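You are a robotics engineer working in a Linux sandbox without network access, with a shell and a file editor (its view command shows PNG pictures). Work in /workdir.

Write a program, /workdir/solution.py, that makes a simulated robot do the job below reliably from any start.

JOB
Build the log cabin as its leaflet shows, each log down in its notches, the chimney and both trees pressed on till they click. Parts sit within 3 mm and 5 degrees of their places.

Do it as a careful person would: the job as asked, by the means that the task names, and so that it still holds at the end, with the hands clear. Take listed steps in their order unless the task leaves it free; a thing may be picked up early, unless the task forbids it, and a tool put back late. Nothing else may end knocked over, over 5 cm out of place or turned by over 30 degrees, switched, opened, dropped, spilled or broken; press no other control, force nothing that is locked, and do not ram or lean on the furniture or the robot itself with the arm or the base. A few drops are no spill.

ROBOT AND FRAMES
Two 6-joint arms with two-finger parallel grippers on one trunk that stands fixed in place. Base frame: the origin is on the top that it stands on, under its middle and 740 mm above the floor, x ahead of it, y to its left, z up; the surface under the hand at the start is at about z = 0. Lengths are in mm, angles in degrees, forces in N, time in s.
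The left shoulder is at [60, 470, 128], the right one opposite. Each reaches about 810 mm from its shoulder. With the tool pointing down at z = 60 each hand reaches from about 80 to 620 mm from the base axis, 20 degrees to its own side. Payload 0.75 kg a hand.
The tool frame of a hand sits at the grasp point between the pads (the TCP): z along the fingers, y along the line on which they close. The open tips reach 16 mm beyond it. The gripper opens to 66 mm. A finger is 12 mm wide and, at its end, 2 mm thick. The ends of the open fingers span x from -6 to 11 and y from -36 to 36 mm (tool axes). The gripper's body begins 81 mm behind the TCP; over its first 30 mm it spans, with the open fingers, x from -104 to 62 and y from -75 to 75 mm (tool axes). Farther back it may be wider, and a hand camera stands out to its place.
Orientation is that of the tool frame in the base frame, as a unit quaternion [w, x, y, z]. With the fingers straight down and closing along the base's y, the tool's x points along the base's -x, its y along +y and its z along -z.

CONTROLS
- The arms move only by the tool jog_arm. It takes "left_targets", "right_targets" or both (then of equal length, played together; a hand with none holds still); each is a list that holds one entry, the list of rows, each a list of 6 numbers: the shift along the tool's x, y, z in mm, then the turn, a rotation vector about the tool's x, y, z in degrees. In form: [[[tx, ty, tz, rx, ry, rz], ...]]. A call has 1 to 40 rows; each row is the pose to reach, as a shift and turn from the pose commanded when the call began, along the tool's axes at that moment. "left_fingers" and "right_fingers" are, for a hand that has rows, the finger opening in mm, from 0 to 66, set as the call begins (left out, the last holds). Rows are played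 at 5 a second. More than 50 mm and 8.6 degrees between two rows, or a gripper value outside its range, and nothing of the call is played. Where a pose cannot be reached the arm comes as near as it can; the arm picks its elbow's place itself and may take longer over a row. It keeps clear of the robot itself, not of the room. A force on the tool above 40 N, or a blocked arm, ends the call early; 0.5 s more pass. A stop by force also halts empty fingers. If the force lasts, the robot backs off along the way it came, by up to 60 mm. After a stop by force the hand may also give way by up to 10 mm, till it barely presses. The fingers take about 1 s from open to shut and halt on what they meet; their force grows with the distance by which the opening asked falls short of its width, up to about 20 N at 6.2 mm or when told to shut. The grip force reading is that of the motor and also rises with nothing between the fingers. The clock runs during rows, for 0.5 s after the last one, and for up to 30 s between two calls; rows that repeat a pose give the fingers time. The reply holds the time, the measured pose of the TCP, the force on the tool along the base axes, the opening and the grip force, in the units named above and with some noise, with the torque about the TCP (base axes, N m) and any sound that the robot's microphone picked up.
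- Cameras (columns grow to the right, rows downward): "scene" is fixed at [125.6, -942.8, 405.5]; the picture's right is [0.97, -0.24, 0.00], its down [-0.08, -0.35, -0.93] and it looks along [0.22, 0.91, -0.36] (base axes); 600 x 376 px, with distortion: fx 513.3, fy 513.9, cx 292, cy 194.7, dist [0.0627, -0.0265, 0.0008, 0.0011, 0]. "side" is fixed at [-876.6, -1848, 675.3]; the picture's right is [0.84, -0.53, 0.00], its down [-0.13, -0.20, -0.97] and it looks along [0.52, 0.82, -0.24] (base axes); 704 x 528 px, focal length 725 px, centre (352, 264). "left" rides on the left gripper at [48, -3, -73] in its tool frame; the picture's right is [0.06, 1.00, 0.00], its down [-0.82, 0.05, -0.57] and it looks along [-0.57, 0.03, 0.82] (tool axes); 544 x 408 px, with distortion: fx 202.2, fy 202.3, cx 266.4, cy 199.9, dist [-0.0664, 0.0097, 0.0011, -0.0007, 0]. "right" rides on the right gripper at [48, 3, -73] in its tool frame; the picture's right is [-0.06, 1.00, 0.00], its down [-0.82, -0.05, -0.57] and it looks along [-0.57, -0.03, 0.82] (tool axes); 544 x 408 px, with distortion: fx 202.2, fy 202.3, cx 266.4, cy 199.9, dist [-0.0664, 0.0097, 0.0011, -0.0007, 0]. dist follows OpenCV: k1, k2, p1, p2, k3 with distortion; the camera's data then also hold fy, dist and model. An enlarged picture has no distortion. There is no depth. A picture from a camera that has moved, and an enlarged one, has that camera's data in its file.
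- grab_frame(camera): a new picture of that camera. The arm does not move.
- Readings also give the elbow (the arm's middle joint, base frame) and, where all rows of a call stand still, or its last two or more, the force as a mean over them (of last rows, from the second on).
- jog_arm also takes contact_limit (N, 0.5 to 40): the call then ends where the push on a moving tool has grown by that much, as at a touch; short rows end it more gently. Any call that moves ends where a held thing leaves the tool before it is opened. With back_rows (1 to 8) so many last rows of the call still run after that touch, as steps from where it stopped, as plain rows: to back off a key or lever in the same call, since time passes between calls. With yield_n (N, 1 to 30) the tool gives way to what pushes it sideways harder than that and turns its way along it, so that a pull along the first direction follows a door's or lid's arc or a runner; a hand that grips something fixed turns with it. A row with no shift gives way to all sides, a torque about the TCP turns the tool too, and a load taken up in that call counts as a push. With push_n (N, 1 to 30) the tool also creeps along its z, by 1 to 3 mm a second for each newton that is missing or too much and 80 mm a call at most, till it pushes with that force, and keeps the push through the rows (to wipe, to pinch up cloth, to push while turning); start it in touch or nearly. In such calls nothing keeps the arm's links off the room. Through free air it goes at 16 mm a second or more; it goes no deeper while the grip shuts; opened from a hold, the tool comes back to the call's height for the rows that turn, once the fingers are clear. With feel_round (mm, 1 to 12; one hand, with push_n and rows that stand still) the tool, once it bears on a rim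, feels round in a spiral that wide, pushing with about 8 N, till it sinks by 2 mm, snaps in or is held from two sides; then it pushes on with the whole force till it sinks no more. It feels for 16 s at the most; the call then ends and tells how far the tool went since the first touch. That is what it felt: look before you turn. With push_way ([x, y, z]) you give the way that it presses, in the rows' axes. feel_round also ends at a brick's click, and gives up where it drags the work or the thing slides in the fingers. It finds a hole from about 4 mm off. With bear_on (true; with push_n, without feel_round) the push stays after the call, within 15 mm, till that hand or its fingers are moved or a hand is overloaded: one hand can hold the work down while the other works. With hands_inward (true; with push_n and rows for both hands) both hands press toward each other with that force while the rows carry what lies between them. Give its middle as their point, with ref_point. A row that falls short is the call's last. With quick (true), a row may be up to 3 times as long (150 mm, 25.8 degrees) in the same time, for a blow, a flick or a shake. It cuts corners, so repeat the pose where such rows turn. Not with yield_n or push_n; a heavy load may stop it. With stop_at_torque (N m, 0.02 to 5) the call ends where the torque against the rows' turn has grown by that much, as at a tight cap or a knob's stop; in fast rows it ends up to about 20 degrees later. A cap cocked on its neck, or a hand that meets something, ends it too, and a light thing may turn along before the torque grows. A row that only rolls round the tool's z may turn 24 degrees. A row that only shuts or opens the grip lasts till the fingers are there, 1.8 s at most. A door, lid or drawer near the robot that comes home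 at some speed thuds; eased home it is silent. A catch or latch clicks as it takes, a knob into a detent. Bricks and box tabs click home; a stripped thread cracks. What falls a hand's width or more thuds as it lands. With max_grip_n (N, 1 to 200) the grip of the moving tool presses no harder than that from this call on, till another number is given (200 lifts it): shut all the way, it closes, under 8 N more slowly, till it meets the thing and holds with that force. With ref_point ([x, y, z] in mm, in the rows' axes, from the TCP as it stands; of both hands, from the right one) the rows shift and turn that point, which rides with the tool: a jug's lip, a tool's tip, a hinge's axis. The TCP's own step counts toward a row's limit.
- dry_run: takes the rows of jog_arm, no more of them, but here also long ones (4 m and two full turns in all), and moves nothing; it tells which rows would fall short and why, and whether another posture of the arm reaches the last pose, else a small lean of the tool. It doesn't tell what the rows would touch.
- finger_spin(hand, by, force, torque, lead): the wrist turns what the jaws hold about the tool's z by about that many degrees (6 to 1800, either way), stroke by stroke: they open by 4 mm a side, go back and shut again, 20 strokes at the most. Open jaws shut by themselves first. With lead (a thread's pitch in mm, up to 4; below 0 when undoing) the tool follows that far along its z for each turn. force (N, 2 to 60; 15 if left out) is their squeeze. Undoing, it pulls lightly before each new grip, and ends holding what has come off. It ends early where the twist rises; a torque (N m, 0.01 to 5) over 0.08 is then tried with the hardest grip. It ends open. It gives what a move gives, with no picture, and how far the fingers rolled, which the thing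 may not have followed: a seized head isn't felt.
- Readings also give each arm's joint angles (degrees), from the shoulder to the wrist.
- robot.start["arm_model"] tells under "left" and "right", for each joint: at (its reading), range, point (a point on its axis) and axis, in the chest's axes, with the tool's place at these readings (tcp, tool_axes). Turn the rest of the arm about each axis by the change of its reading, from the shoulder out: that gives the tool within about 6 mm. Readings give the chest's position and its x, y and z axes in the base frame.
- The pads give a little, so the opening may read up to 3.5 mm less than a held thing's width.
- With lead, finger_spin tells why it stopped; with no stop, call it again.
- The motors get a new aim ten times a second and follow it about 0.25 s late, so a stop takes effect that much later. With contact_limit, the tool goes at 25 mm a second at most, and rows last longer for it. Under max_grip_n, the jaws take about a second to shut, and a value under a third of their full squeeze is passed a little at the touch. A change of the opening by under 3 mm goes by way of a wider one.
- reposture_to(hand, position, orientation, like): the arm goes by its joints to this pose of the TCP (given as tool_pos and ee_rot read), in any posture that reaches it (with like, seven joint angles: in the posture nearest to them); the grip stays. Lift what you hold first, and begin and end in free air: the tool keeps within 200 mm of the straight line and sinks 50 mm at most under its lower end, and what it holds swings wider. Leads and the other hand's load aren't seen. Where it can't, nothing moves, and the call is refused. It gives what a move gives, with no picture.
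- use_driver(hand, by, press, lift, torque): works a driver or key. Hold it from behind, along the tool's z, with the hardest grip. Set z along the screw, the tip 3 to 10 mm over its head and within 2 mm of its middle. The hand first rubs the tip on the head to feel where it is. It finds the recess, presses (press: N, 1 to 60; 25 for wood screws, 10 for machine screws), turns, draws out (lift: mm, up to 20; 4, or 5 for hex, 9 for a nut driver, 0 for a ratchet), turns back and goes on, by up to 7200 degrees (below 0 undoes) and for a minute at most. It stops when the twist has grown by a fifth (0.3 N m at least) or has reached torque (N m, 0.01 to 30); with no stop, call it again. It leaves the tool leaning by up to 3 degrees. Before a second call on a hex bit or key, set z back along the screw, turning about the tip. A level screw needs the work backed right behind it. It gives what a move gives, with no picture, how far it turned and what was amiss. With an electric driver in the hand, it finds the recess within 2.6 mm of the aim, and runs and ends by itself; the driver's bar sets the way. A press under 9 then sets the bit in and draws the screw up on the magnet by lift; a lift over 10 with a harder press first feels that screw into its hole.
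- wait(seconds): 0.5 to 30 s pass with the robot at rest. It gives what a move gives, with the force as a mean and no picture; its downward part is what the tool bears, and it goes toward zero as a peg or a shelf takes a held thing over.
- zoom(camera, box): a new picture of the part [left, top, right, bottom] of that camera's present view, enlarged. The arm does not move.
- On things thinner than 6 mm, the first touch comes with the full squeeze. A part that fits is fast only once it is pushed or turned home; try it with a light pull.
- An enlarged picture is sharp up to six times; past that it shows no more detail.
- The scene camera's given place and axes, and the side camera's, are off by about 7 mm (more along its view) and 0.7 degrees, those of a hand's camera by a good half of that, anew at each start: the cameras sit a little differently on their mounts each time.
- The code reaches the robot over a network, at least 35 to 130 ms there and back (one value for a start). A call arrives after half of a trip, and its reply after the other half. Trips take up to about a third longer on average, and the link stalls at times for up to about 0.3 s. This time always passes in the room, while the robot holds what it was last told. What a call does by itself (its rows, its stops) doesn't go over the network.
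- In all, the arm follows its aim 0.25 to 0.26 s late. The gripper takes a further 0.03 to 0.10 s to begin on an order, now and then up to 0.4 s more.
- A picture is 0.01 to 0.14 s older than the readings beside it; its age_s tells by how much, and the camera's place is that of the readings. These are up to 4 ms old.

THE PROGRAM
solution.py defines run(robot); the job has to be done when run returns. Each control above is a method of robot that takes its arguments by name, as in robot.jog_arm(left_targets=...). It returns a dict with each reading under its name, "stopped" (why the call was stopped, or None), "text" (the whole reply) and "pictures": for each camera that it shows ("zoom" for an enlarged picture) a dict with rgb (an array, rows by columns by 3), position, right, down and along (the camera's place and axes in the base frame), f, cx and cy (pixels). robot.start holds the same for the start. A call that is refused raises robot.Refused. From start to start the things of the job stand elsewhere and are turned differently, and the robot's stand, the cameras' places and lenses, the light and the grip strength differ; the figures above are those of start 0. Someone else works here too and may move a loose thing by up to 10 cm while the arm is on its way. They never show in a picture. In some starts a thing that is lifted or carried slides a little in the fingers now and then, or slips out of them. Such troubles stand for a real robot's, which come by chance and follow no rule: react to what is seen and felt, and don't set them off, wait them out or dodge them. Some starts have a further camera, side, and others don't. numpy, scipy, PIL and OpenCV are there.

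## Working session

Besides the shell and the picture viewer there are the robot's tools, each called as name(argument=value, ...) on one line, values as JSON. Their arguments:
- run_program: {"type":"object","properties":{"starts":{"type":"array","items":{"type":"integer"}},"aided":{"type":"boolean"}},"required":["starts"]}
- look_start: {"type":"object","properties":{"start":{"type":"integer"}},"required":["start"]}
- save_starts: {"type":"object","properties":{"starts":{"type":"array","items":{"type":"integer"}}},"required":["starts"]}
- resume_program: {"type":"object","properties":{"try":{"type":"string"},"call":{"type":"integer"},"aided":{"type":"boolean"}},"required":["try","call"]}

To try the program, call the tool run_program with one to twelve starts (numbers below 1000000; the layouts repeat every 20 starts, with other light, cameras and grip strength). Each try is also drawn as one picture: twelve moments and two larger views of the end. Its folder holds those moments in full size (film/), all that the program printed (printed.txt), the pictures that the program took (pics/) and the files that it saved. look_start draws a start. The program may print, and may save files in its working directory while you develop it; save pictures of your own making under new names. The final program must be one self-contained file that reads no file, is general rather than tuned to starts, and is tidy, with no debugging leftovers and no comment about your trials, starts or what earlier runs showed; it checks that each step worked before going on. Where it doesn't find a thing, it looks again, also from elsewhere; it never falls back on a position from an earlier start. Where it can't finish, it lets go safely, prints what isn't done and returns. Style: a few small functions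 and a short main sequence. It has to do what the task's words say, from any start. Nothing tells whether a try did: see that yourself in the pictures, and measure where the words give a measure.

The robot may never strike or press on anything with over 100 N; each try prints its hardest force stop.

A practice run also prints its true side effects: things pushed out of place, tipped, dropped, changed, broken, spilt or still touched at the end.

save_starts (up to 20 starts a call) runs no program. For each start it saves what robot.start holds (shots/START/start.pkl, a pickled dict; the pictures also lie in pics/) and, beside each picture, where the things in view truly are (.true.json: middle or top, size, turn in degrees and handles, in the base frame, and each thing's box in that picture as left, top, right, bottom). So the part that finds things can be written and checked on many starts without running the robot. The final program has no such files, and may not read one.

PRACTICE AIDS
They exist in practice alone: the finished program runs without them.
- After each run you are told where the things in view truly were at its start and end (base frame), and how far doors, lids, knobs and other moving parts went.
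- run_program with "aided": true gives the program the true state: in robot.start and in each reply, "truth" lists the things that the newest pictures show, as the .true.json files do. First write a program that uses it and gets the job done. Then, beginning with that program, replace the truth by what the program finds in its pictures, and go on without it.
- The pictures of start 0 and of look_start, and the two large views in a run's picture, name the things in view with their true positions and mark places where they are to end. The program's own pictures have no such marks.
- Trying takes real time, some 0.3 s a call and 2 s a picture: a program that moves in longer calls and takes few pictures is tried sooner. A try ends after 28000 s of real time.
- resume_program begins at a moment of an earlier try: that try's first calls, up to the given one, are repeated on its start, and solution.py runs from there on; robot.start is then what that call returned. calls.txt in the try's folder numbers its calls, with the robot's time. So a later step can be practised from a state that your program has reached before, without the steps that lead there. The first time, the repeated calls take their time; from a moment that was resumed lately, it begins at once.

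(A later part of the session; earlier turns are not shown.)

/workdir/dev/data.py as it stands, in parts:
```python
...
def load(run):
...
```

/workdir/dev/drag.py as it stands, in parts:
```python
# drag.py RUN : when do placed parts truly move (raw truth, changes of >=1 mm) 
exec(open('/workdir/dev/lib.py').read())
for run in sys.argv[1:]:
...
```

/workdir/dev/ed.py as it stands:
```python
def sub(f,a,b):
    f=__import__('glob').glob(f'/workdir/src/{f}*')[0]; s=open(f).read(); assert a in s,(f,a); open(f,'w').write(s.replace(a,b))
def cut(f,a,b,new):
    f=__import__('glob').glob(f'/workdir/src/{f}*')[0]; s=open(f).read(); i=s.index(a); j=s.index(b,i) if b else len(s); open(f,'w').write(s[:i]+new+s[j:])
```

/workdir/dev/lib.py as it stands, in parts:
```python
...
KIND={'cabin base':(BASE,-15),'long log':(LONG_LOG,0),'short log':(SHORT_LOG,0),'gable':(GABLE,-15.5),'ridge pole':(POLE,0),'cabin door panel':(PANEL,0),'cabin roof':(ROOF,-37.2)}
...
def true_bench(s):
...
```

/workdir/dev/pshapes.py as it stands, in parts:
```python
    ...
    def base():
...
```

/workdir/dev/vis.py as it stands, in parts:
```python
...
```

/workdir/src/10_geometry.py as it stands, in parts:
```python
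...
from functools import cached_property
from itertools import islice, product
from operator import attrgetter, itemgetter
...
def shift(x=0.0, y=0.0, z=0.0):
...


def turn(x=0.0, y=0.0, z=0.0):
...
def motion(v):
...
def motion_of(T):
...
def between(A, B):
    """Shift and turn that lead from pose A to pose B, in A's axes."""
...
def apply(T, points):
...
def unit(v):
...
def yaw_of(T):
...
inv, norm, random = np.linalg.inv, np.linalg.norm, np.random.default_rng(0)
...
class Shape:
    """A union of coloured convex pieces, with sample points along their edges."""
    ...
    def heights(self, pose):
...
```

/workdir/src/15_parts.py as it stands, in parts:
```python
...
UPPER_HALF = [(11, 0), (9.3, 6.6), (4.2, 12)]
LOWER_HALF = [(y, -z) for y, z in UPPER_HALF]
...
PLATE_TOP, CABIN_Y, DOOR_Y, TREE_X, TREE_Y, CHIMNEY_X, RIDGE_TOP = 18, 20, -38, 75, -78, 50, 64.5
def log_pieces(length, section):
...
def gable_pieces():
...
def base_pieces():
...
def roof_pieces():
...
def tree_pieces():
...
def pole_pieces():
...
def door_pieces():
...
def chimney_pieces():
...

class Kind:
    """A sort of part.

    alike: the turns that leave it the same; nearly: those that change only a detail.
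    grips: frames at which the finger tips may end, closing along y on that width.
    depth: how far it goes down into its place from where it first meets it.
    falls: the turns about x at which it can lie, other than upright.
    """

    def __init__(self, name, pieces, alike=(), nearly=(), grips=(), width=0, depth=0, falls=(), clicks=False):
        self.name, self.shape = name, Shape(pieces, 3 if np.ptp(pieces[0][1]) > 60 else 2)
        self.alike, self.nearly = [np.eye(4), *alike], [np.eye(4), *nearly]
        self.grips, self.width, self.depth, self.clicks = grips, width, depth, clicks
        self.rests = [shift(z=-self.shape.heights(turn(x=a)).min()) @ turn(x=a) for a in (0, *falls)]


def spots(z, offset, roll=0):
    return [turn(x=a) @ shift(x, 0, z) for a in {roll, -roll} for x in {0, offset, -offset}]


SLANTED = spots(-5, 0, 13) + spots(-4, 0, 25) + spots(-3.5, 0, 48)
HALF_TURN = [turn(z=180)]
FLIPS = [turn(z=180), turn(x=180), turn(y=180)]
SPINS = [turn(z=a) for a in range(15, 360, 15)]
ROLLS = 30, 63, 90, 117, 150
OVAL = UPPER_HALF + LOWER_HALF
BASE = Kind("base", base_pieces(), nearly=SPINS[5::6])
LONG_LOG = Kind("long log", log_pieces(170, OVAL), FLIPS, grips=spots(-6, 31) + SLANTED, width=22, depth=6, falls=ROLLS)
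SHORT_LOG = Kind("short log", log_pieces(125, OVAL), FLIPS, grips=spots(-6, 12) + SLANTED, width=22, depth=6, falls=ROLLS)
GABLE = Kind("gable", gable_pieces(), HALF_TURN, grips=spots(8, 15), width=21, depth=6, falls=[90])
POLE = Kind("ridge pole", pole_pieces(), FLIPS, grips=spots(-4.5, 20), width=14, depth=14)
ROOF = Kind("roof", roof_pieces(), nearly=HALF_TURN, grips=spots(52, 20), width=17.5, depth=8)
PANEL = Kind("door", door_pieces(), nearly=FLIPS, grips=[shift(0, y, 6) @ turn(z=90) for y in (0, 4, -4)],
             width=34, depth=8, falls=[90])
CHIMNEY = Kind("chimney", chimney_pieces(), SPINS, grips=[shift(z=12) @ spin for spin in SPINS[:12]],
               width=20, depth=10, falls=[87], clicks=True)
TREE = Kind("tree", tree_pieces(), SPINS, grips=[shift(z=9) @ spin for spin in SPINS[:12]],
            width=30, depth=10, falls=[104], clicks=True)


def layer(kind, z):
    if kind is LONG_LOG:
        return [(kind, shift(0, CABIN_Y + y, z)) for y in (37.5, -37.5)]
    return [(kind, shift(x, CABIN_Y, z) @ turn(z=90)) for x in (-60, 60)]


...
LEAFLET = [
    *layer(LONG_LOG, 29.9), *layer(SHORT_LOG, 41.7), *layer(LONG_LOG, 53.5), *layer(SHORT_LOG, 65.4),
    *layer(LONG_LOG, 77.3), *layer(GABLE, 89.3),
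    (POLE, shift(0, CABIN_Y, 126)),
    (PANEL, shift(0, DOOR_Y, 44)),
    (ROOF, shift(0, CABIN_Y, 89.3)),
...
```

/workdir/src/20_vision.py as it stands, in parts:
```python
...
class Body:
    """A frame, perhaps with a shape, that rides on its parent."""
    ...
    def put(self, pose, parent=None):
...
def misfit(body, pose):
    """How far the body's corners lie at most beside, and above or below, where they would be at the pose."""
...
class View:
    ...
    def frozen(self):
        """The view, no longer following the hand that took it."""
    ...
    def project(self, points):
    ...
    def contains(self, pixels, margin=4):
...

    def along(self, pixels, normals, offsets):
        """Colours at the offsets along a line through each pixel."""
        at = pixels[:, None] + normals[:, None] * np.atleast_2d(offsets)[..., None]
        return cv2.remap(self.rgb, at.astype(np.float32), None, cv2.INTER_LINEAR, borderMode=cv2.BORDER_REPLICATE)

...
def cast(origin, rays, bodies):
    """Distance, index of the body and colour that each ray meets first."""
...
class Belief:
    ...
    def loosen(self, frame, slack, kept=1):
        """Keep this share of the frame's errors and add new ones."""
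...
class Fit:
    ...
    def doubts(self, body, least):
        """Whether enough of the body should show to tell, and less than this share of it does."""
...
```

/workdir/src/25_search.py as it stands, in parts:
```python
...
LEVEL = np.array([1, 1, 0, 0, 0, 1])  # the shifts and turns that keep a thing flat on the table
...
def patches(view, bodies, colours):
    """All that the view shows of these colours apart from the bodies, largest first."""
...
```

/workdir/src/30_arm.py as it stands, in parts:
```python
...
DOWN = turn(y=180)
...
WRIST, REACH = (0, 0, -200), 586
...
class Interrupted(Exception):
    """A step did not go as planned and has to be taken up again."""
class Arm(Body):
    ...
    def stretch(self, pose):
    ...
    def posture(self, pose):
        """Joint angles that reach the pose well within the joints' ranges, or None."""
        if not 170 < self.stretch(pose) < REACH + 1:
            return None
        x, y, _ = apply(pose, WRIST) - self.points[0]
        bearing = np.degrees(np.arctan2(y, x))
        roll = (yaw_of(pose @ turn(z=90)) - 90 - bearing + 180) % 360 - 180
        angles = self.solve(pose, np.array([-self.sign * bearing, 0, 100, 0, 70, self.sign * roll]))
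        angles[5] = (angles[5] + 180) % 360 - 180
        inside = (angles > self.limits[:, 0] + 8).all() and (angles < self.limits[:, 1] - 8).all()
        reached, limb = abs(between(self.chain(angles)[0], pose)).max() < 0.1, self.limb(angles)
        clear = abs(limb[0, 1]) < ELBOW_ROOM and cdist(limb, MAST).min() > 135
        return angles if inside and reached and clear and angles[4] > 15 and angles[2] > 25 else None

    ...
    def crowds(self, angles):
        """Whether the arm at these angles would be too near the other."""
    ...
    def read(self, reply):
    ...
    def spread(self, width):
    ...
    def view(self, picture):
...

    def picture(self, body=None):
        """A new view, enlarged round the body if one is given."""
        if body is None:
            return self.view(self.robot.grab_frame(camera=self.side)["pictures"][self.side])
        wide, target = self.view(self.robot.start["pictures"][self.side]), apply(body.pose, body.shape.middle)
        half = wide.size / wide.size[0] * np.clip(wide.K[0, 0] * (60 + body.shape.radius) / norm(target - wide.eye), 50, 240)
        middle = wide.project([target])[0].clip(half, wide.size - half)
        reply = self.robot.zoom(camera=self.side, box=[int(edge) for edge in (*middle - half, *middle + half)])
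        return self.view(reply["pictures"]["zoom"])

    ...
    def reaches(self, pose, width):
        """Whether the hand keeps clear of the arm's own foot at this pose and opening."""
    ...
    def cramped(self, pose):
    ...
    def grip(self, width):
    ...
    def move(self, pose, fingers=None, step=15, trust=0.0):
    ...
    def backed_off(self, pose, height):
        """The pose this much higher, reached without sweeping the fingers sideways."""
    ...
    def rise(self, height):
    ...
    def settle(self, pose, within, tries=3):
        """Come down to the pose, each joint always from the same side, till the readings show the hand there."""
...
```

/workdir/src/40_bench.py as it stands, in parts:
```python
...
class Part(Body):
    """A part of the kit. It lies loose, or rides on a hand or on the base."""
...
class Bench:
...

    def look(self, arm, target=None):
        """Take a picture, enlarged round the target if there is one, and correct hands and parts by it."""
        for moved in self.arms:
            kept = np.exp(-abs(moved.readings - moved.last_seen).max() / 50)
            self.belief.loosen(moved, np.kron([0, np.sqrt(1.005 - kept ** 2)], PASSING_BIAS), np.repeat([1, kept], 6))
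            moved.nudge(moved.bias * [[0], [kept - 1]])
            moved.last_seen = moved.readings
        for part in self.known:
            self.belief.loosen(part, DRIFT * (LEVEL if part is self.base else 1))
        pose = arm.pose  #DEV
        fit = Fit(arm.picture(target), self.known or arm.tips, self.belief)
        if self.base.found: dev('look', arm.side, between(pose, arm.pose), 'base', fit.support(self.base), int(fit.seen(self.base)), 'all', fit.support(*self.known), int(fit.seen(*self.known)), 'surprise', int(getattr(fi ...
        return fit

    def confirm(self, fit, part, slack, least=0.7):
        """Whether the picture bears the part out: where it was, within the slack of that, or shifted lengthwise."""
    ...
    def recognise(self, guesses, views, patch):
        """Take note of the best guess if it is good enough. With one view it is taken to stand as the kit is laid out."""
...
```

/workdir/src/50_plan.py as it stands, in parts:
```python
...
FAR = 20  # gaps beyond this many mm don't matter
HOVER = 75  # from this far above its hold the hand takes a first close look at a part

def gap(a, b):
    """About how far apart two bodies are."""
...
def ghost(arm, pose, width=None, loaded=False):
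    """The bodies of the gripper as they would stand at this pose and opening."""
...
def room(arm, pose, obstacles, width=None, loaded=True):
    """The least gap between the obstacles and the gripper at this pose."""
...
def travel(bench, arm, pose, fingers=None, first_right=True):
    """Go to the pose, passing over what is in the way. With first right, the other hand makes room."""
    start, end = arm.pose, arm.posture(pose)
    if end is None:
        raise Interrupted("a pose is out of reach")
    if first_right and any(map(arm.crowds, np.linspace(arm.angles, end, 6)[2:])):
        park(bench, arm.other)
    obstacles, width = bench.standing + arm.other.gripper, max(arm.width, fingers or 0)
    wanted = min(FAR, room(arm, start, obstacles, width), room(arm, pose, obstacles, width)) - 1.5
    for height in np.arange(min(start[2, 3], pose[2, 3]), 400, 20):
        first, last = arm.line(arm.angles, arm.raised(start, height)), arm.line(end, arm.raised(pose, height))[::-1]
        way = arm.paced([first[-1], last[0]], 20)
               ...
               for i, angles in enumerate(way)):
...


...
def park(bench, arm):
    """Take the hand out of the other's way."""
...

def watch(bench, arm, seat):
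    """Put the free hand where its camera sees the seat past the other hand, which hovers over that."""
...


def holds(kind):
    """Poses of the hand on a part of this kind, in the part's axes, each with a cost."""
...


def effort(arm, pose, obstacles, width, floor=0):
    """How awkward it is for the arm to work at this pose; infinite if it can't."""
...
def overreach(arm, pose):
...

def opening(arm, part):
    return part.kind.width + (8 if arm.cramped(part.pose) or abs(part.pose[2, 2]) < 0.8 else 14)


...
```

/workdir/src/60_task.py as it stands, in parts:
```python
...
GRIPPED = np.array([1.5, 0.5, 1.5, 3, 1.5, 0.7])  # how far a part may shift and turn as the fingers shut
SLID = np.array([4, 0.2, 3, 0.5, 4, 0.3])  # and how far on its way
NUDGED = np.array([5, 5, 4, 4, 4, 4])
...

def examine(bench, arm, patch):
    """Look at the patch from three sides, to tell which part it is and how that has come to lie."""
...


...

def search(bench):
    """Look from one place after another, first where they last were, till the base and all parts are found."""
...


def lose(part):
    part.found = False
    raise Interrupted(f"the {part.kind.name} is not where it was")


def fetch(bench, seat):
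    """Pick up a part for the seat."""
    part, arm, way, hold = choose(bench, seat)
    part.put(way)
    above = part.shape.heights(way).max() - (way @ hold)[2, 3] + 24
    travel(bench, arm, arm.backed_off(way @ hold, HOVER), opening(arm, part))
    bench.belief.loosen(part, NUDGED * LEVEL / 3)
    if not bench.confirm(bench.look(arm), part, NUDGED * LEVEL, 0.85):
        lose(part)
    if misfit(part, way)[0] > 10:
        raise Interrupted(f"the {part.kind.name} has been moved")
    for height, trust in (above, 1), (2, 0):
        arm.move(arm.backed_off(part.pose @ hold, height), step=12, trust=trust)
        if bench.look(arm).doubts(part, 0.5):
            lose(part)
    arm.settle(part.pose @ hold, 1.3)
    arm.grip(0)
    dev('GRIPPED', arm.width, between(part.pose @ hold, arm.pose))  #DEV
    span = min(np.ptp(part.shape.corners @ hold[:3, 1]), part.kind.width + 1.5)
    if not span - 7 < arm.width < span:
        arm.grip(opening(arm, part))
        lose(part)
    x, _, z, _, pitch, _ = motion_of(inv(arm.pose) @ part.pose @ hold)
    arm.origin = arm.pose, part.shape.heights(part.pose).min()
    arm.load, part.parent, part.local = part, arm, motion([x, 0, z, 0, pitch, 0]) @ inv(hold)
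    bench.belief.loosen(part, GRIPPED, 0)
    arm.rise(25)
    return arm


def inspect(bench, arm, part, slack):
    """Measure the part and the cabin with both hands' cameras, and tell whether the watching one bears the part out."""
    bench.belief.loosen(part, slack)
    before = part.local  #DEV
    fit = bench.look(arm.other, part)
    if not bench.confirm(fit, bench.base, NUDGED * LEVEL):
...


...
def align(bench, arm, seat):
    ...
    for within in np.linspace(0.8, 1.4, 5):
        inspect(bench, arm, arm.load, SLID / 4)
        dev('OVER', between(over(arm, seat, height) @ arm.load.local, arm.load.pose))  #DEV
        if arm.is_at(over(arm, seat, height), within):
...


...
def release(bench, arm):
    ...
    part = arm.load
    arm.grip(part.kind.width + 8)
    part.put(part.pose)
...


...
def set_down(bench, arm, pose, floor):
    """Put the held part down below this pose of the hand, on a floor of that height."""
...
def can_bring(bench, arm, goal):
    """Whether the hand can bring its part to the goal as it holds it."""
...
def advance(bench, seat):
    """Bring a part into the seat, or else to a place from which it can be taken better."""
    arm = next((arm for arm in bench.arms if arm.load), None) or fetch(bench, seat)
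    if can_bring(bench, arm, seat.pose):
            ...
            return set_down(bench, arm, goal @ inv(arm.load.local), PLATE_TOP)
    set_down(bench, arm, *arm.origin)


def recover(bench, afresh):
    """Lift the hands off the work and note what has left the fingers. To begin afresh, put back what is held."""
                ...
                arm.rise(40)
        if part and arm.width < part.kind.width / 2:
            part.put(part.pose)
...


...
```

```bash
cd /workdir; export OMP_NUM_THREADS=1; cat > /tmp/e.py <<'E'
exec(open('/workdir/dev/ed.py').read())
cut('15','class Kind:','def layer(','''class Kind:
    """A sort of part.

    alike: the turns that leave it the same; nearly: those that change only a detail.
    grips: frames at which the finger tips may end, coming down along z and closing along y.
    depth: how far it goes down into its place from where it first meets it.
    falls: the turns about x at which it can lie, other than upright.
    neck: its width where it is held, if it is wider elsewhere.
    """

    def __init__(self, name, pieces, alike=(), nearly=(), grips=(), depth=0, falls=(), neck=np.inf, clicks=False):
        self.name, self.shape = name, Shape(pieces, 3 if np.ptp(pieces[0][1]) > 60 else 2)
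        self.alike, self.nearly = [np.eye(4), *alike], [np.eye(4), *nearly]
        self.grips, self.depth, self.neck, self.clicks = grips, depth, neck, clicks
        self.rests = [shift(z=-self.shape.heights(turn(x=a)).min()) @ turn(x=a) for a in (0, *falls)]

    def width(self, hold):
        return min(np.ptp(self.shape.corners @ hold[:3, 1]), self.neck)


def spots(z, offset, roll=0):
    return [turn(x=a) @ shift(x, 0, z) for a in {roll, -roll} for x in {0, offset, -offset}]


SLANTED = spots(-5, 0, 13) + spots(-4, 0, 25) + spots(-3.5, 0, 48)
FLAT = [shift(x, -6, 15.5) @ turn(x=-90) for x in (10, -10)]  # across a gable that has fallen over
HALF_TURN = [turn(z=180)]
FLIPS = [turn(z=180), turn(x=180), turn(y=180)]
SPINS = [turn(z=a) for a in range(15, 360, 15)]
ROLLS = 30, 63, 90, 117, 150
OVAL = UPPER_HALF + LOWER_HALF
BASE = Kind("base", base_pieces(), nearly=SPINS[5::6])
LONG_LOG = Kind("long log", log_pieces(170, OVAL), FLIPS, grips=spots(-6, 22) + SLANTED, depth=6, falls=ROLLS)
SHORT_LOG = Kind("short log", log_pieces(125, OVAL), FLIPS, grips=spots(-6, 12) + SLANTED, depth=6, falls=ROLLS)
GABLE = Kind("gable", gable_pieces(), HALF_TURN, grips=spots(8, 15) + FLAT, depth=6, falls=[90])
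POLE = Kind("ridge pole", pole_pieces(), FLIPS, grips=spots(-4.5, 20), depth=14)
ROOF = Kind("roof", roof_pieces(), nearly=HALF_TURN, grips=spots(52, 20), depth=8, neck=19)
PANEL = Kind("door", door_pieces(), nearly=FLIPS, grips=[shift(0, y, 6) @ turn(z=90) for y in (0, 4, -4)],
             depth=8, falls=[90])
CHIMNEY = Kind("chimney", chimney_pieces(), SPINS, grips=[shift(z=12) @ spin for spin in SPINS[:12]],
               depth=10, falls=[87], clicks=True)
TREE = Kind("tree", tree_pieces(), SPINS, grips=[shift(z=9) @ spin for spin in SPINS[:12]],
            depth=10, falls=[104], clicks=True)


''')
sub('30','if not 170 < self.stretch(pose) < REACH + 1:','if not 170 < self.stretch(pose) < REACH + 1 or pose[2, 2] > -0.5:')
cut('50','def watch(','def holds(','''def aimed(arm, target, azimuth, elevation, distance, pitch):
    """The pose of the hand whose camera looks down at the target from that side, and past the fingers."""
    sight = turn(z=azimuth) @ turn(y=elevation)
    pose = sight @ turn(y=-pitch) @ DOWN
    pose[:3, 3] = target - distance * sight[:3, 0] - pose[:3, :3] @ arm.camera.local[:3, 3]
    return pose


def vantages(bench, arm, target):
    """Three poses, as far apart as they can be, from which the hand's camera sees the target."""
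    poses = [aimed(arm, target, *way, 320, 80) for way in product(range(-120, 121, 30), (50, 65, 80))]
    poses = [pose for pose in poses if (abs(pose[:2, 3]) < HAND_ROOM).all() and not arm.cramped(pose)
             and arm.posture(pose) is not None and room(arm, pose, bench.standing, 66) > 15]
    return max(combinations(poses, 3), key=lambda three: norm(np.cross(*np.diff(three, axis=0)[:, :3, 3])), default=())


def watch(bench, arm, seat):
    """Put the free hand where its camera sees the seat past the other hand, which hovers over that."""
    part = Body(seat.shape, shift(z=seat.kind.depth) @ seat.pose)
    bodies, options = [part, *bench.standing, *ghost(arm.other, shift(z=-25) @ arm.other.pose)], []
    for azimuth, distance, pitch in product((40, 30, 20, 10, 55, 70, 85), (350, 300, 410), (73, 60)):
        pose = aimed(arm, apply(bench.base.pose, (0, 10, 70)), -azimuth * arm.sign, 27, distance, pitch)
        angles, eye = arm.posture(pose), apply(pose, arm.camera.local[:3, 3])
        if angles is not None and not arm.crowds(angles) and not arm.cramped(shift(*eye)):
            hidden = np.mean(cast(eye, unit(apply(part.pose, part.shape.core) - eye), bodies)[1] != 0)
            options.append((4 * hidden + abs(azimuth - 40) / 15 + abs(distance - 350) / 50 + (73 - pitch) / 10, pose))
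    if not options:
        raise Interrupted("there is no place to watch from")
    pose = min(options, key=itemgetter(0))[1]
    if norm(arm.pose[:3, 3] - pose[:3, 3]) > 30:
        travel(bench, arm, pose, 66, first_right=False)


''')
sub('10','import islice, product','import combinations, islice, product')
sub('50','HOVER = 75','HAND_ROOM = 440, 490  # a hand that only looks keeps within this x and y, clear of the leaflet and the wall\nHOVER = 75')
sub('50','if first_right and any(map','if first_right and not arm.other.load and any(map')
sub('50','obstacles, width = bench.standing + arm.other.gripper,','obstacles, width = bench.standing + arm.other.gripper,')
cut('50','def opening(','','''def opening(arm, part, hold):
    slanted = abs((part.pose @ hold)[2, 1]) > 0.3
    return min(part.kind.width(hold) + (8 if arm.cramped(part.pose) or slanted else 14), 66)


def plan(bench, part, goal):
    """The cost, arm, way round and hold that best serve to bring the part to the goal in one go; else None."""
    giver = [body for arm in bench.arms if arm.load for body in arm.gripper]
    kind, others = part.kind, [body for body in bench.standing + giver if body is not part]
    ways, floor = [Part(kind, part.pose @ variant) for variant in kind.alike], part.shape.heights(part.pose).min()
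    options = [(cost + overreach(arm, shift(z=30) @ goal @ hold), cost + 6 * (part.pose[1, 3] * arm.sign < -80), arm, hold)
               for arm in bench.arms for hold, cost in holds(kind) if not arm.load]
    best = (np.inf,)
    for least, cost, arm, hold in sorted(options, key=itemgetter(0)):
        picks = [(way, way.pose @ hold) for way in ways if least < best[0]]
        picks = [(way, pose) for way, pose in picks if pose[2, 2] < -0.55 and arm.stretch(pose) < REACH]
        cost += effort(arm, goal @ hold, others[:len(bench.standing)], kind.width(hold) + 8) if picks else np.inf
        for way, pose in picks[::1 + len(picks) // 9]:
            width = opening(arm, way, hold)
            total = cost + effort(arm, pose, others, width, floor) if cost < best[0] else np.inf
            if total < best[0] and arm.reaches(pose, width):
                best = total, arm, way.pose, hold
    if len(best) > 1: dev('PLAN', kind.name, best[0], best[1].side, 'hold', best[3][:3, 3], 'z', (goal @ best[3])[:3, 2], 'x', (goal @ best[3])[:3, 0], best[1].posture(best[2] @ best[3]).round(), best[1].posture(goal @ best[3]).round())  #DEV
    return best if len(best) > 1 else None


def stopovers(bench, kind):
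    """Poses just above the lawn in front of the cabin, where both hands can take a part anew."""
    turns = (0, 180, 90, -90) if kind is PANEL else (0,)
    return [bench.base.pose @ shift(0, -61, PLATE_TOP + 4) @ turn(z=yaw) @ kind.rests[0] for yaw in turns]


def meetings(kind):
    """Poses in the air, half way between lying and standing, at which a fallen gable can change hands."""
    return [shift(230, 0, 180) @ turn(z=yaw) @ turn(x=45) for yaw in (0, 180) if kind is GABLE]


def choose(bench, seat, parts):
    """One of the parts and the plan to take it: straight to the seat if that can be, else a step nearer."""
    def remoteness(part):
        beside = 3 * seat.pose[:2, 3] - 2 * bench.base.pose[:2, 3]
        return norm(part.pose[:2, 3] - beside) + 30 * min(gap(part, body) for body in [bench.base, *bench.seats])

    parts = [part for part in parts if part.kind is seat.kind and bench.base.found]
    for part in sorted(parts, key=remoteness):
        for goals in [seat.pose], stopovers(bench, seat.kind), meetings(seat.kind):
            plans = list(filter(None, (plan(bench, part, goal) for goal in goals)))
            if plans:
                return part, *min(plans, key=itemgetter(0))[1:]
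    raise Interrupted(f"no hand can take the {seat.kind.name} as it lies" if parts else f"no {seat.kind.name} is to be seen")
''')
sub('50','''    giver = [body for arm in bench.arms if arm.load for body in arm.gripper]
    kind, others = part.kind, [body for body in bench.standing + giver if body is not part]
''','''    giver = [body for arm in bench.arms if arm.load for body in ghost(arm, arm.pose)]
    kind, others = part.kind, [body for body in bench.standing if body is not part]
''')
sub('50','others[:len(bench.standing)]','others')
sub('50','effort(arm, pose, others, width, floor)','effort(arm, pose, others + giver, width, floor)')
cut('60','def examine(','def search(','''def examine(bench, arm, guess):
    """Look at a fallen part from three sides, to tell which it is and how it has come to lie."""
    middle, sightings = apply(guess.pose, guess.shape.middle), []
    for pose in vantages(bench, arm, middle):
        travel(bench, arm, pose, 66)
        shown = patches(bench.look(arm, guess, 100).view.frozen(), bench.known, [guess.shape.colour])
        sightings += islice((patch for patch in shown if norm(np.cross(patch.sight, middle - patch.view.eye)) < 80), 1)
    guesses = bench.guesses(sightings, True) if len(sightings) > 1 else []
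    guesses = [part for part in guesses if any(patch.view.holds(part) for patch in sightings)]
    if guesses:
        bench.recognise(guesses, [patch.view for patch in sightings], sightings[-1])


def identify(bench, arm, patch):
    """Find out whether the patch is a missing part. One that has been seen before may have fallen over since."""
    strayed = any(part.quality and part.shape.colour == patch.colour for part in bench.missing)
    guesses = bench.guesses([patch], strayed)
    if guesses and strayed:
        examine(bench, arm, guesses[0])
    elif guesses and any(not part.quality for part in bench.parts):
        bench.recognise(guesses, [arm.picture(guesses[0])], patch)


''')
sub('20','''    def along(self''','''    def holds(self, body):
        return self.contains(self.project(apply(body.pose, body.shape.core))).all()

    def along(self''')
sub('30','def picture(self, body=None):','def picture(self, body=None, margin=60):')
sub('30','(60 + body.shape.radius)','(margin + body.shape.radius)')
sub('40','def look(self, arm, target=None):','def look(self, arm, *target):')
sub('40','arm.picture(target)','arm.picture(*target)')
cut('60','def lose(','def inspect(','''def lose(part):
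    part.found = isinstance(part.parent, Arm)
    raise Interrupted(f"the {part.kind.name} is not where it was")


def approach(bench, arm, part, hold):
    """Bring the open fingers round the part, looking at it on the way."""
    planned = part.pose
    above = part.shape.heights(planned).max() - (planned @ hold)[2, 3] + 24
    travel(bench, arm, arm.backed_off(planned @ hold, HOVER), opening(arm, part, hold))
    bench.belief.loosen(part, SLID if part.parent else NUDGED * LEVEL / 3)
    if not bench.confirm(bench.look(arm), part, NUDGED * LEVEL, 0.85):
        lose(part)
    if misfit(part, planned)[0] > 12:
        raise Interrupted(f"the {part.kind.name} has moved")
    for height, trust in (above, 1), (2, 0):
        arm.move(arm.backed_off(part.pose @ hold, height), step=12, trust=trust)
        if bench.look(arm).doubts(part, 0.5):
            lose(part)
    arm.settle(part.pose @ hold, 1.3)


def fetch(bench, seat, parts):
    """Pick up one of the parts for the seat, or take it from the other hand."""
    part, arm, way, hold = choose(bench, seat, parts)
    giver, width = part.parent, part.kind.width(hold)
    part.put(way, giver)
    approach(bench, arm, part, hold)
    arm.grip(0)
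    dev('GRIPPED', arm.width, width, between(part.pose @ hold, arm.pose))  #DEV
    if not width - 7 < arm.width < width:
        arm.grip(opening(arm, part, hold))
        lose(part)
    x, _, z, _, pitch, _ = motion_of(inv(arm.pose) @ part.pose @ hold)
    arm.origin = arm.pose, part.shape.heights(part.pose).min()
    arm.load, part.parent, part.local = part, arm, motion([x, 0, z, 0, pitch, 0]) @ inv(hold)
    bench.belief.loosen(part, GRIPPED, 0)
    if giver:
        giver.load, arm.origin = None, (stopovers(bench, part.kind)[0] @ hold, PLATE_TOP)
        giver.grip(66)
    (giver or arm).rise(50 if giver else 25)
    return arm


''')
sub('60','arm.grip(part.kind.width + 8)','arm.grip(arm.width + 10)')
sub('60','arm.width < part.kind.width / 2','arm.width < 7')
sub('60','or fetch(bench, seat)','or fetch(bench, seat, bench.loose)')
sub('60','''    set_down(bench, arm, *arm.origin)


def recover''','''    for goal in meetings(seat.kind):
        if can_bring(bench, arm, goal):
            park(bench, arm.other)
            travel(bench, arm, goal @ inv(arm.load.local))
            bench.belief.loosen(arm.load, SLID)
            bench.look(arm)
            return fetch(bench, seat, [arm.load])
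    set_down(bench, arm, *arm.origin)


def recover''')
sub('60','''        inspect(bench, arm, arm.load, SLID / 4)
''','''        if not inspect(bench, arm, arm.load, SLID / 4):
            lose(arm.load)
''')
E
python3 /tmp/e.py; cat > dev/tfall.py <<'E'
# offline planner test for fallen parts: tfall.py KIND shots...
exec(open('/workdir/dev/lib.py').read())
_dev=dev
def dev(*a,**k):
    if 'v' in sys.argv: _dev(*a)
kind=globals()[sys.argv[1]]; rng=np.random.default_rng(1)
for s in [int(x) for x in sys.argv[2:] if x.isdigit()]:
  for which in [i for i,(k,_) in enumerate(LEAFLET) if k is kind][-2:]:
    b=true_bench(s); b.seats[-3].parent=next(p for p in b.parts if p.kind is ROOF)
    for a in b.arms: a.reaches=lambda pose,w,a=a: norm(pose[:2,3]-a.points[0,:2])>125+w/2
    for seat in b.seats[:which+1]:
        part=min((p for p in b.loose if p.kind is seat.kind),key=lambda p:norm(p.pose[:2,3]-3*seat.pose[:2,3]+2*b.base.pose[:2,3]))
        if seat is not b.seats[which]: part.put(seat.pose,b.base); seat.part=part
    P=part.pose; out=[]
    for trial in range(6):
        while True:
            yaw=rng.uniform(0,360) if kind.clicks else yaw_of(P)+180*(trial%2)+rng.normal()*30
            part.put(shift(*(P[:2,3]+rng.uniform(.1,.5)*(seat.pose[:2,3]-P[:2,3])+rng.normal(size=2)*15),9)@turn(z=yaw)@kind.rests[1+rng.integers(len(kind.rests)-1)]@kind.nearly[trial//2%len(kind.nearly)])
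            if all(gap(part,p)>0 for p in b.standing if p is not part): break
        log=[]; t=time.time()
        for step in range(4):
            try: _,arm,way,hold=choose(b,seat,[part])
            except Interrupted: log.append('FAIL'); break
            for a in b.arms: a.load=None
            arm.load,part.parent,part.local=part,arm,inv(hold); arm.spread(kind.width(hold))
            if can_bring(b,arm,seat.pose): log.append(arm.side[0]+':seat'); break
            g=[g for g in stopovers(b,kind) if can_bring(b,arm,g)]
            if g: log.append(arm.side[0]+':stop'); arm.load=None; part.put(shift(z=-4)@g[0]); continue
            g=[g for g in meetings(kind) if can_bring(b,arm,g)]
            arm.local=g[0]@hold; log.append(arm.side[0]+':meet')
        for a in b.arms: a.load=None
        out.append('>'.join(log)+f'({time.time()-t:.0f})')
    print(s,which,*out)
E
python3 dev/tfall.py GABLE 3 v | cut -c1-200 | tail -32
```

```text
PLAN gable 152.22 left hold [-6.75 9.4 15.5] z [.00 -.71 -.71] x [-1 -.00 -.00] [29 14 111 -.00 54 -48] [64 5 102 32 36 44]
PLAN gable 152.95 left hold [-14.2 9.41 15.5] z [.17 -.70 -.70] x [.98 .12 .12] [16 19 104 -8 64 -41] [70 2 105 9 27 -112]
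PLAN gable 6.73 right hold [-20.8 .00 22] z [.50 .61 -.61] x [.87 -.35 .35] [49 18 86 54 74 20] [82 -1 112 -52 31 -49]
PLAN gable 152.34 left hold [-6.75 9.4 15.5] z [.00 -.71 -.71] x [-1 -.00 -.00] [2 12 115 -.00 53 -75] [64 5 102 32 36 44]
PLAN gable 152.53 left hold [13.2 9.4 15.5] z [.00 -.71 -.71] x [-1 -.00 -.00] [20 15 110 .00 55 89] [61 6 100 34 38 41]
PLAN gable 99.95 right hold [-20.8 .00 22] z [.50 .61 -.61] x [.87 -.35 .35] [82 -1 112 -52 31 -49] [82 -1 112 -52 31 -49]
PLAN gable 152.33 left hold [-6.75 9.4 15.5] z [.00 -.71 -.71] x [-1 -.00 -.00] [14 9 119 -.00 52 -73] [64 5 102 32 36 44]
PLAN gable 152.65 left hold [13.2 9.4 15.5] z [.00 -.71 -.71] x [-1 -.00 -.00] [5 18 105 .00 57 97] [61 6 100 34 38 41]
PLAN gable 99.95 right hold [-20.8 .00 22] z [.50 .61 -.61] x [.87 -.35 .35] [82 -1 112 -52 31 -49] [82 -1 112 -52 31 -49]
3 10 l:meet>FAIL(2) l:meet>r:meet>FAIL(4) l:meet>FAIL(3) l:meet>r:meet>FAIL(4) l:meet>FAIL(2) l:meet>r:meet>FAIL(3)
PLAN gable 152.50 right hold [6.75 9.4 15.5] z [-.00 .71 -.71] x [-1 -.00 -.00] [45 37 73 .00 70 37] [64 5 102 32 36 44]
PLAN gable 154.16 right hold [-6.75 9.4 15.5] z [-.00 .71 -.71] x [1 -.00 -.00] [41 43 62 -.00 75 -15] [62 6 100 33 37 -138]
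PLAN gable 152.19 right hold [6.75 9.4 15.5] z [-.00 .71 -.71] x [-1 -.00 -.00] [43 35 77 -.00 68 -18] [64 5 102 32 36 44]
PLAN gable 153.14 right hold [-5.76 9.41 15.5] z [.17 .70 -.70] x [.98 -.12 .12] [42 42 65 -3 83 -14] [67 3 104 13 28 -118]
PLAN gable 152.21 right hold [6.75 9.4 15.5] z [-.00 .71 -.71] x [-1 -.00 -.00] [36 32 81 -.00 66 -43] [64 5 102 32 36 44]
PLAN gable 153.26 right hold [-5.76 9.41 15.5] z [.17 .70 -.70] x [.98 -.12 .12] [40 43 63 -3 84 -16] [67 3 104 13 28 -118]
3 11 r:meet>FAIL(3) r:meet>FAIL(3) r:meet>FAIL(3) r:meet>FAIL(3) r:meet>FAIL(3) r:meet>FAIL(3)
```

```bash
cd /workdir; ls; ls dev runs; wc -l src/*; cat src/10_geometry.py src/15_parts.py
```

```text
dev
pics
runs
shots
solution.py
src
start0
dev:
acc.py
ba.py
build.py
calib.py
data.py
drag.py
ed.py
exam.py
geo.py
hist.py
kin.py
lib.py
mont.py
moves.py
par.json
pshapes.py
rec.py
show.py
sum.py
tfall.py
tplan.py
tr.py
vis.py
x0.py
x1.py

runs:
002_start0
003_start0
004_start0
005_start0
005_start20
006_start1
006_start2
006_start3
007_start1
008_start10
008_start11
008_start12
008_start13
008_start4
008_start5
008_start6
008_start7
008_start8
008_start9
009_start0
010_start0
011_start0
012_start0
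012_start1
012_start2
013_start0
013_start1
014_start1
014_start3
014_start4
014_start5
015_start1
015_start3
015_start4
015_start5
016_start5
016_start6
017_start0
017_start2
017_start5
017_start6
018_start0
018_start2
018_start21
018_start23
018_start27
018_start28
018_start29
018_start30
018_start31
018_start34
  116 src/10_geometry.py
  121 src/15_parts.py
  327 src/20_vision.py
   87 src/25_search.py
  257 src/30_arm.py
  158 src/40_bench.py
  171 src/50_plan.py
  273 src/60_task.py
 1510 total
from contextlib import suppress
from functools import cached_property
from itertools import combinations, islice, product
from operator import attrgetter, itemgetter

import cv2
import numpy as np
from scipy.linalg import block_diag
from scipy.spatial import ConvexHull
from scipy.spatial.distance import cdist
from scipy.spatial.transform import Rotation

# ---------------------------------------------------------------- poses (4 x 4, mm and degrees)


def shift(x=0.0, y=0.0, z=0.0):
    T = np.eye(4)
    T[:3, 3] = x, y, z
    return T


def turn(x=0.0, y=0.0, z=0.0):
    T = np.eye(4)
    T[:3, :3] = cv2.Rodrigues(np.radians([x, y, z]))[0]
    return T


def frame(origin, x, y, z):
    T = shift(*origin)
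    T[:3, :3] = Rotation.from_matrix(np.column_stack([x, y, z])).as_matrix()
    return T


def motion(v):
    return shift(*v[:3]) @ turn(*v[3:])


def motion_of(T):
    return np.r_[T[:3, 3], Rotation.from_matrix(T[:3, :3]).as_rotvec(degrees=True)]


def between(A, B):
    """Shift and turn that lead from pose A to pose B, in A's axes."""
    return motion_of(inv(A) @ B)


def apply(T, points):
    return np.asarray(points, float) @ T[:3, :3].T + T[:3, 3]


def unit(v):
    return v / np.maximum(norm(v, axis=-1, keepdims=True), 1e-9)


def yaw_of(T):
    return np.degrees(np.arctan2(T[1, 0], T[0, 0]))


inv, norm, random = np.linalg.inv, np.linalg.norm, np.random.default_rng(0)

# ---------------------------------------------------------------- shapes

TABLE, BOARD, GRASS, LOG, BARK, FIR, BRICK, DOOR, PEG, FINGER = range(10)


class Shape:
    """A union of coloured convex pieces, with sample points along their edges."""

    def __init__(self, pieces, step=3.0):
        self.pieces, samples = [], []
        for colour, corners in pieces:
            corners = np.asarray(corners, float)
            hull = ConvexHull(corners)
            middle = (corners.min(0) + corners.max(0)) / 2
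            planes = np.unique(hull.equations.round(4), axis=0)
            self.pieces.append((colour, planes, middle, norm(corners - middle, axis=1).max()))
            for i, j, k in [(i, j, k) for i, row in enumerate(hull.neighbors) for k, j in enumerate(row) if j > i]:
                n1, n2 = hull.equations[i, :3], hull.equations[j, :3]
                a, b = corners[np.delete(hull.simplices[i], k)]
                count = max(1, round(norm(b - a) / step)) if n1 @ n2 < 0.9999 else 0
                samples += [np.r_[a + (b - a) * (s + 0.5) / count, (b - a) / count, n1, n2, colour]
                            for s in range(count)]
        samples = np.array(samples)
        samples = samples[self.distance(samples[:, :3]) > -0.1]
        self.points, self.steps, self.face1, self.face2 = np.split(samples[:, :12], 4, axis=1)
        self.colours = samples[:, 12].astype(int)
        self.hulls = [np.asarray(corners, float) for _, corners in pieces]
        self.corners = np.vstack(self.hulls)
        cells = np.vstack([self.corners, self.points])
        self.cloud = cells[np.unique((cells / 5).round(), axis=0, return_index=True)[1]]
        self.radius = norm(self.corners, axis=1).max()
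        self.colour = pieces[0][0]
        core = (self.points - 2 * unit(self.face1 + self.face2))[self.colours == self.colour]
        self.core, self.middle = random.permutation(core)[:100], core.mean(0)

    def heights(self, pose):
        return apply(pose, self.corners)[:, 2]

    def distance(self, points):
        """About how far the points lie outside the shape; negative inside."""
        return np.min([(points @ p[:, :3].T + p[:, 3]).max(1) for _, p, _, _ in self.pieces], axis=0)


def box(xs, ys, zs):
    return np.array([(x, y, z) for x in xs for y in ys for z in zs], float)


def beam(xs, half_section):
    """A prism along x whose section is the given (y, z) points and their mirror images."""
    return np.array([(x, s * y, z) for x in xs for y, z in half_section for s in (-1, 1)], float)


def lathe(outline, at=(0, 0, 0), sides=20):
    """A round piece about z from its (radius, z) points."""
    angles = np.arange(sides) * 2 * np.pi / sides
    return np.array([(r * np.cos(a), r * np.sin(a), z) for r, z in outline for a in angles]) + at


# ---------------------------------------------------------------- the kit

UPPER_HALF = [(11, 0), (9.3, 6.6), (4.2, 12)]
LOWER_HALF = [(y, -z) for y, z in UPPER_HALF]
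PEG_OUTLINE = [(3, 0), (3, 8.5), (1.8, 10)]
PLATE_TOP, CABIN_Y, DOOR_Y, TREE_X, TREE_Y, CHIMNEY_X, RIDGE_TOP = 18, 20, -38, 75, -78, 50, 64.5


def log_pieces(length, section):
    half = length / 2
    waist = [(y, z) if abs(z) < 6 else (9.45, 6 * np.sign(z)) for y, z in section if abs(z) < 10]
    spans = [(-half, 13.3 - half), (36.7 - half, half - 36.7), (half - 13.3, half)]
    return [(LOG, beam((-half, half), waist))] + [(LOG, beam(span, section)) for span in spans]


def gable_pieces():
    cheek = np.array([(x, y, z) for x, z in [(8.4, 0), (8.4, 43), (62.5, 5.6), (62.5, 0)] for y in (-9.3, 9.3)])
    plate = [cheek, cheek * [-1, 1, 1], box((-8.4, 8.4), (-9.3, 9.3), (0, 29.4))]
    return log_pieces(125, LOWER_HALF + [(10, 4)]) + [(LOG, corners) for corners in plate]


def base_pieces():
    pieces = [(GRASS, np.vstack([box((a - 110, 110 - a), (b - 100, 100 - b), (c, PLATE_TOP - c))
                                 for a, b, c in [(0, 1.2, 1.2), (1.2, 0, 1.2), (1.2, 1.2, 0)]]))]
    frame = (PLATE_TOP, PLATE_TOP + 7.7)
    for s in (-1, 1):
        sill = shift(60 * s, CABIN_Y, PLATE_TOP) @ turn(z=90)
        pieces += [(LOG, apply(sill, corners)) for _, corners in log_pieces(125, UPPER_HALF)]
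        pieces += [(PEG, lathe(PEG_OUTLINE, (TREE_X * s, TREE_Y, PLATE_TOP), 12)),
                   (BARK, box((-20.5, 20.5), (DOOR_Y + 4.9 * s, DOOR_Y + 7.5 * s), frame)),
                   (BARK, box((17.9 * s, 20.5 * s), (DOOR_Y - 7.5, DOOR_Y + 7.5), frame))]
    return pieces


def roof_pieces():
    slope = np.array([(x, y, z) for x in (-89.6, 89.6) for y, z in [(0, 55), (0, 49), (69.7, 6.5), (69.2, 0)]])
    return [(BARK, slope), (BARK, slope * [1, -1, 1]), (BARK, box((-89.5, 89.5), (-8.7, 8.7), (49.3, RIDGE_TOP))),
            (PEG, lathe(PEG_OUTLINE, (CHIMNEY_X, 0, RIDGE_TOP), 12))]


def tree_pieces():
    tiers = [[(15, 12), (15, 21), (9, 34)], [(12, 34), (6, 47)], [(8.3, 47), (1, 63.6)]]
    return [(FIR, lathe(tier)) for tier in tiers] + [(BARK, lathe([(9, 0), (9, 12)]))]


def pole_pieces():
    return [(BARK, apply(turn(y=90), lathe([(7, -79), (7, 79)])))]


def door_pieces():
    return [(DOOR, box((-17, 17), (-4, 4), (-26, 26))), (PEG, box((-8, 8), (-4.3, -4), (6.7, 19)))]


def chimney_pieces():
    return [(BRICK, lathe([(8.9, 0), (8.9, 26)])), (BRICK, lathe([(10.5, 26), (10.5, 29.5)]))]


class Kind:
    """A sort of part.

    alike: the turns that leave it the same; nearly: those that change only a detail.
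    grips: frames at which the finger tips may end, coming down along z and closing along y.
    depth: how far it goes down into its place from where it first meets it.
    falls: the turns about x at which it can lie, other than upright.
    neck: its width where it is held, if it is wider elsewhere.
    """

    def __init__(self, name, pieces, alike=(), nearly=(), grips=(), depth=0, falls=(), neck=np.inf, clicks=False):
        self.name, self.shape = name, Shape(pieces, 3 if np.ptp(pieces[0][1]) > 60 else 2)
        self.alike, self.nearly = [np.eye(4), *alike], [np.eye(4), *nearly]
        self.grips, self.depth, self.neck, self.clicks = grips, depth, neck, clicks
        self.rests = [shift(z=-self.shape.heights(turn(x=a)).min()) @ turn(x=a) for a in (0, *falls)]

    def width(self, hold):
        return min(np.ptp(self.shape.corners @ hold[:3, 1]), self.neck)


def spots(z, offset, roll=0):
    return [turn(x=a) @ shift(x, 0, z) for a in {roll, -roll} for x in {0, offset, -offset}]


SLANTED = spots(-5, 0, 13) + spots(-4, 0, 25) + spots(-3.5, 0, 48)
FLAT = [shift(x, -6, 15.5) @ turn(x=-90) for x in (10, -10)]  # across a gable that has fallen over
HALF_TURN = [turn(z=180)]
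FLIPS = [turn(z=180), turn(x=180), turn(y=180)]
SPINS = [turn(z=a) for a in range(15, 360, 15)]
ROLLS = 30, 63, 90, 117, 150
OVAL = UPPER_HALF + LOWER_HALF
BASE = Kind("base", base_pieces(), nearly=SPINS[5::6])
LONG_LOG = Kind("long log", log_pieces(170, OVAL), FLIPS, grips=spots(-6, 22) + SLANTED, depth=6, falls=ROLLS)
SHORT_LOG = Kind("short log", log_pieces(125, OVAL), FLIPS, grips=spots(-6, 12) + SLANTED, depth=6, falls=ROLLS)
GABLE = Kind("gable", gable_pieces(), HALF_TURN, grips=spots(8, 15) + FLAT, depth=6, falls=[90])
POLE = Kind("ridge pole", pole_pieces(), FLIPS, grips=spots(-4.5, 20), depth=14)
ROOF = Kind("roof", roof_pieces(), nearly=HALF_TURN, grips=spots(52, 20), depth=8, neck=19)
PANEL = Kind("door", door_pieces(), nearly=FLIPS, grips=[shift(0, y, 6) @ turn(z=90) for y in (0, 4, -4)],
             depth=8, falls=[90])
CHIMNEY = Kind("chimney", chimney_pieces(), SPINS, grips=[shift(z=12) @ spin for spin in SPINS[:12]],
               depth=10, falls=[87], clicks=True)
TREE = Kind("tree", tree_pieces(), SPINS, grips=[shift(z=9) @ spin for spin in SPINS[:12]],
            depth=10, falls=[104], clicks=True)


def layer(kind, z):
    if kind is LONG_LOG:
        return [(kind, shift(0, CABIN_Y + y, z)) for y in (37.5, -37.5)]
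    return [(kind, shift(x, CABIN_Y, z) @ turn(z=90)) for x in (-60, 60)]


# The leaflet's steps: each part and its place on the base. The chimney's is on the roof.
LEAFLET = [
    *layer(LONG_LOG, 29.9), *layer(SHORT_LOG, 41.7), *layer(LONG_LOG, 53.5), *layer(SHORT_LOG, 65.4),
    *layer(LONG_LOG, 77.3), *layer(GABLE, 89.3),
    (POLE, shift(0, CABIN_Y, 126)),
    (PANEL, shift(0, DOOR_Y, 44)),
    (ROOF, shift(0, CABIN_Y, 89.3)),
    (CHIMNEY, shift(CHIMNEY_X, 0, RIDGE_TOP)),
    (TREE, shift(-TREE_X, TREE_Y, PLATE_TOP)),
    (TREE, shift(TREE_X, TREE_Y, PLATE_TOP)),
]
```

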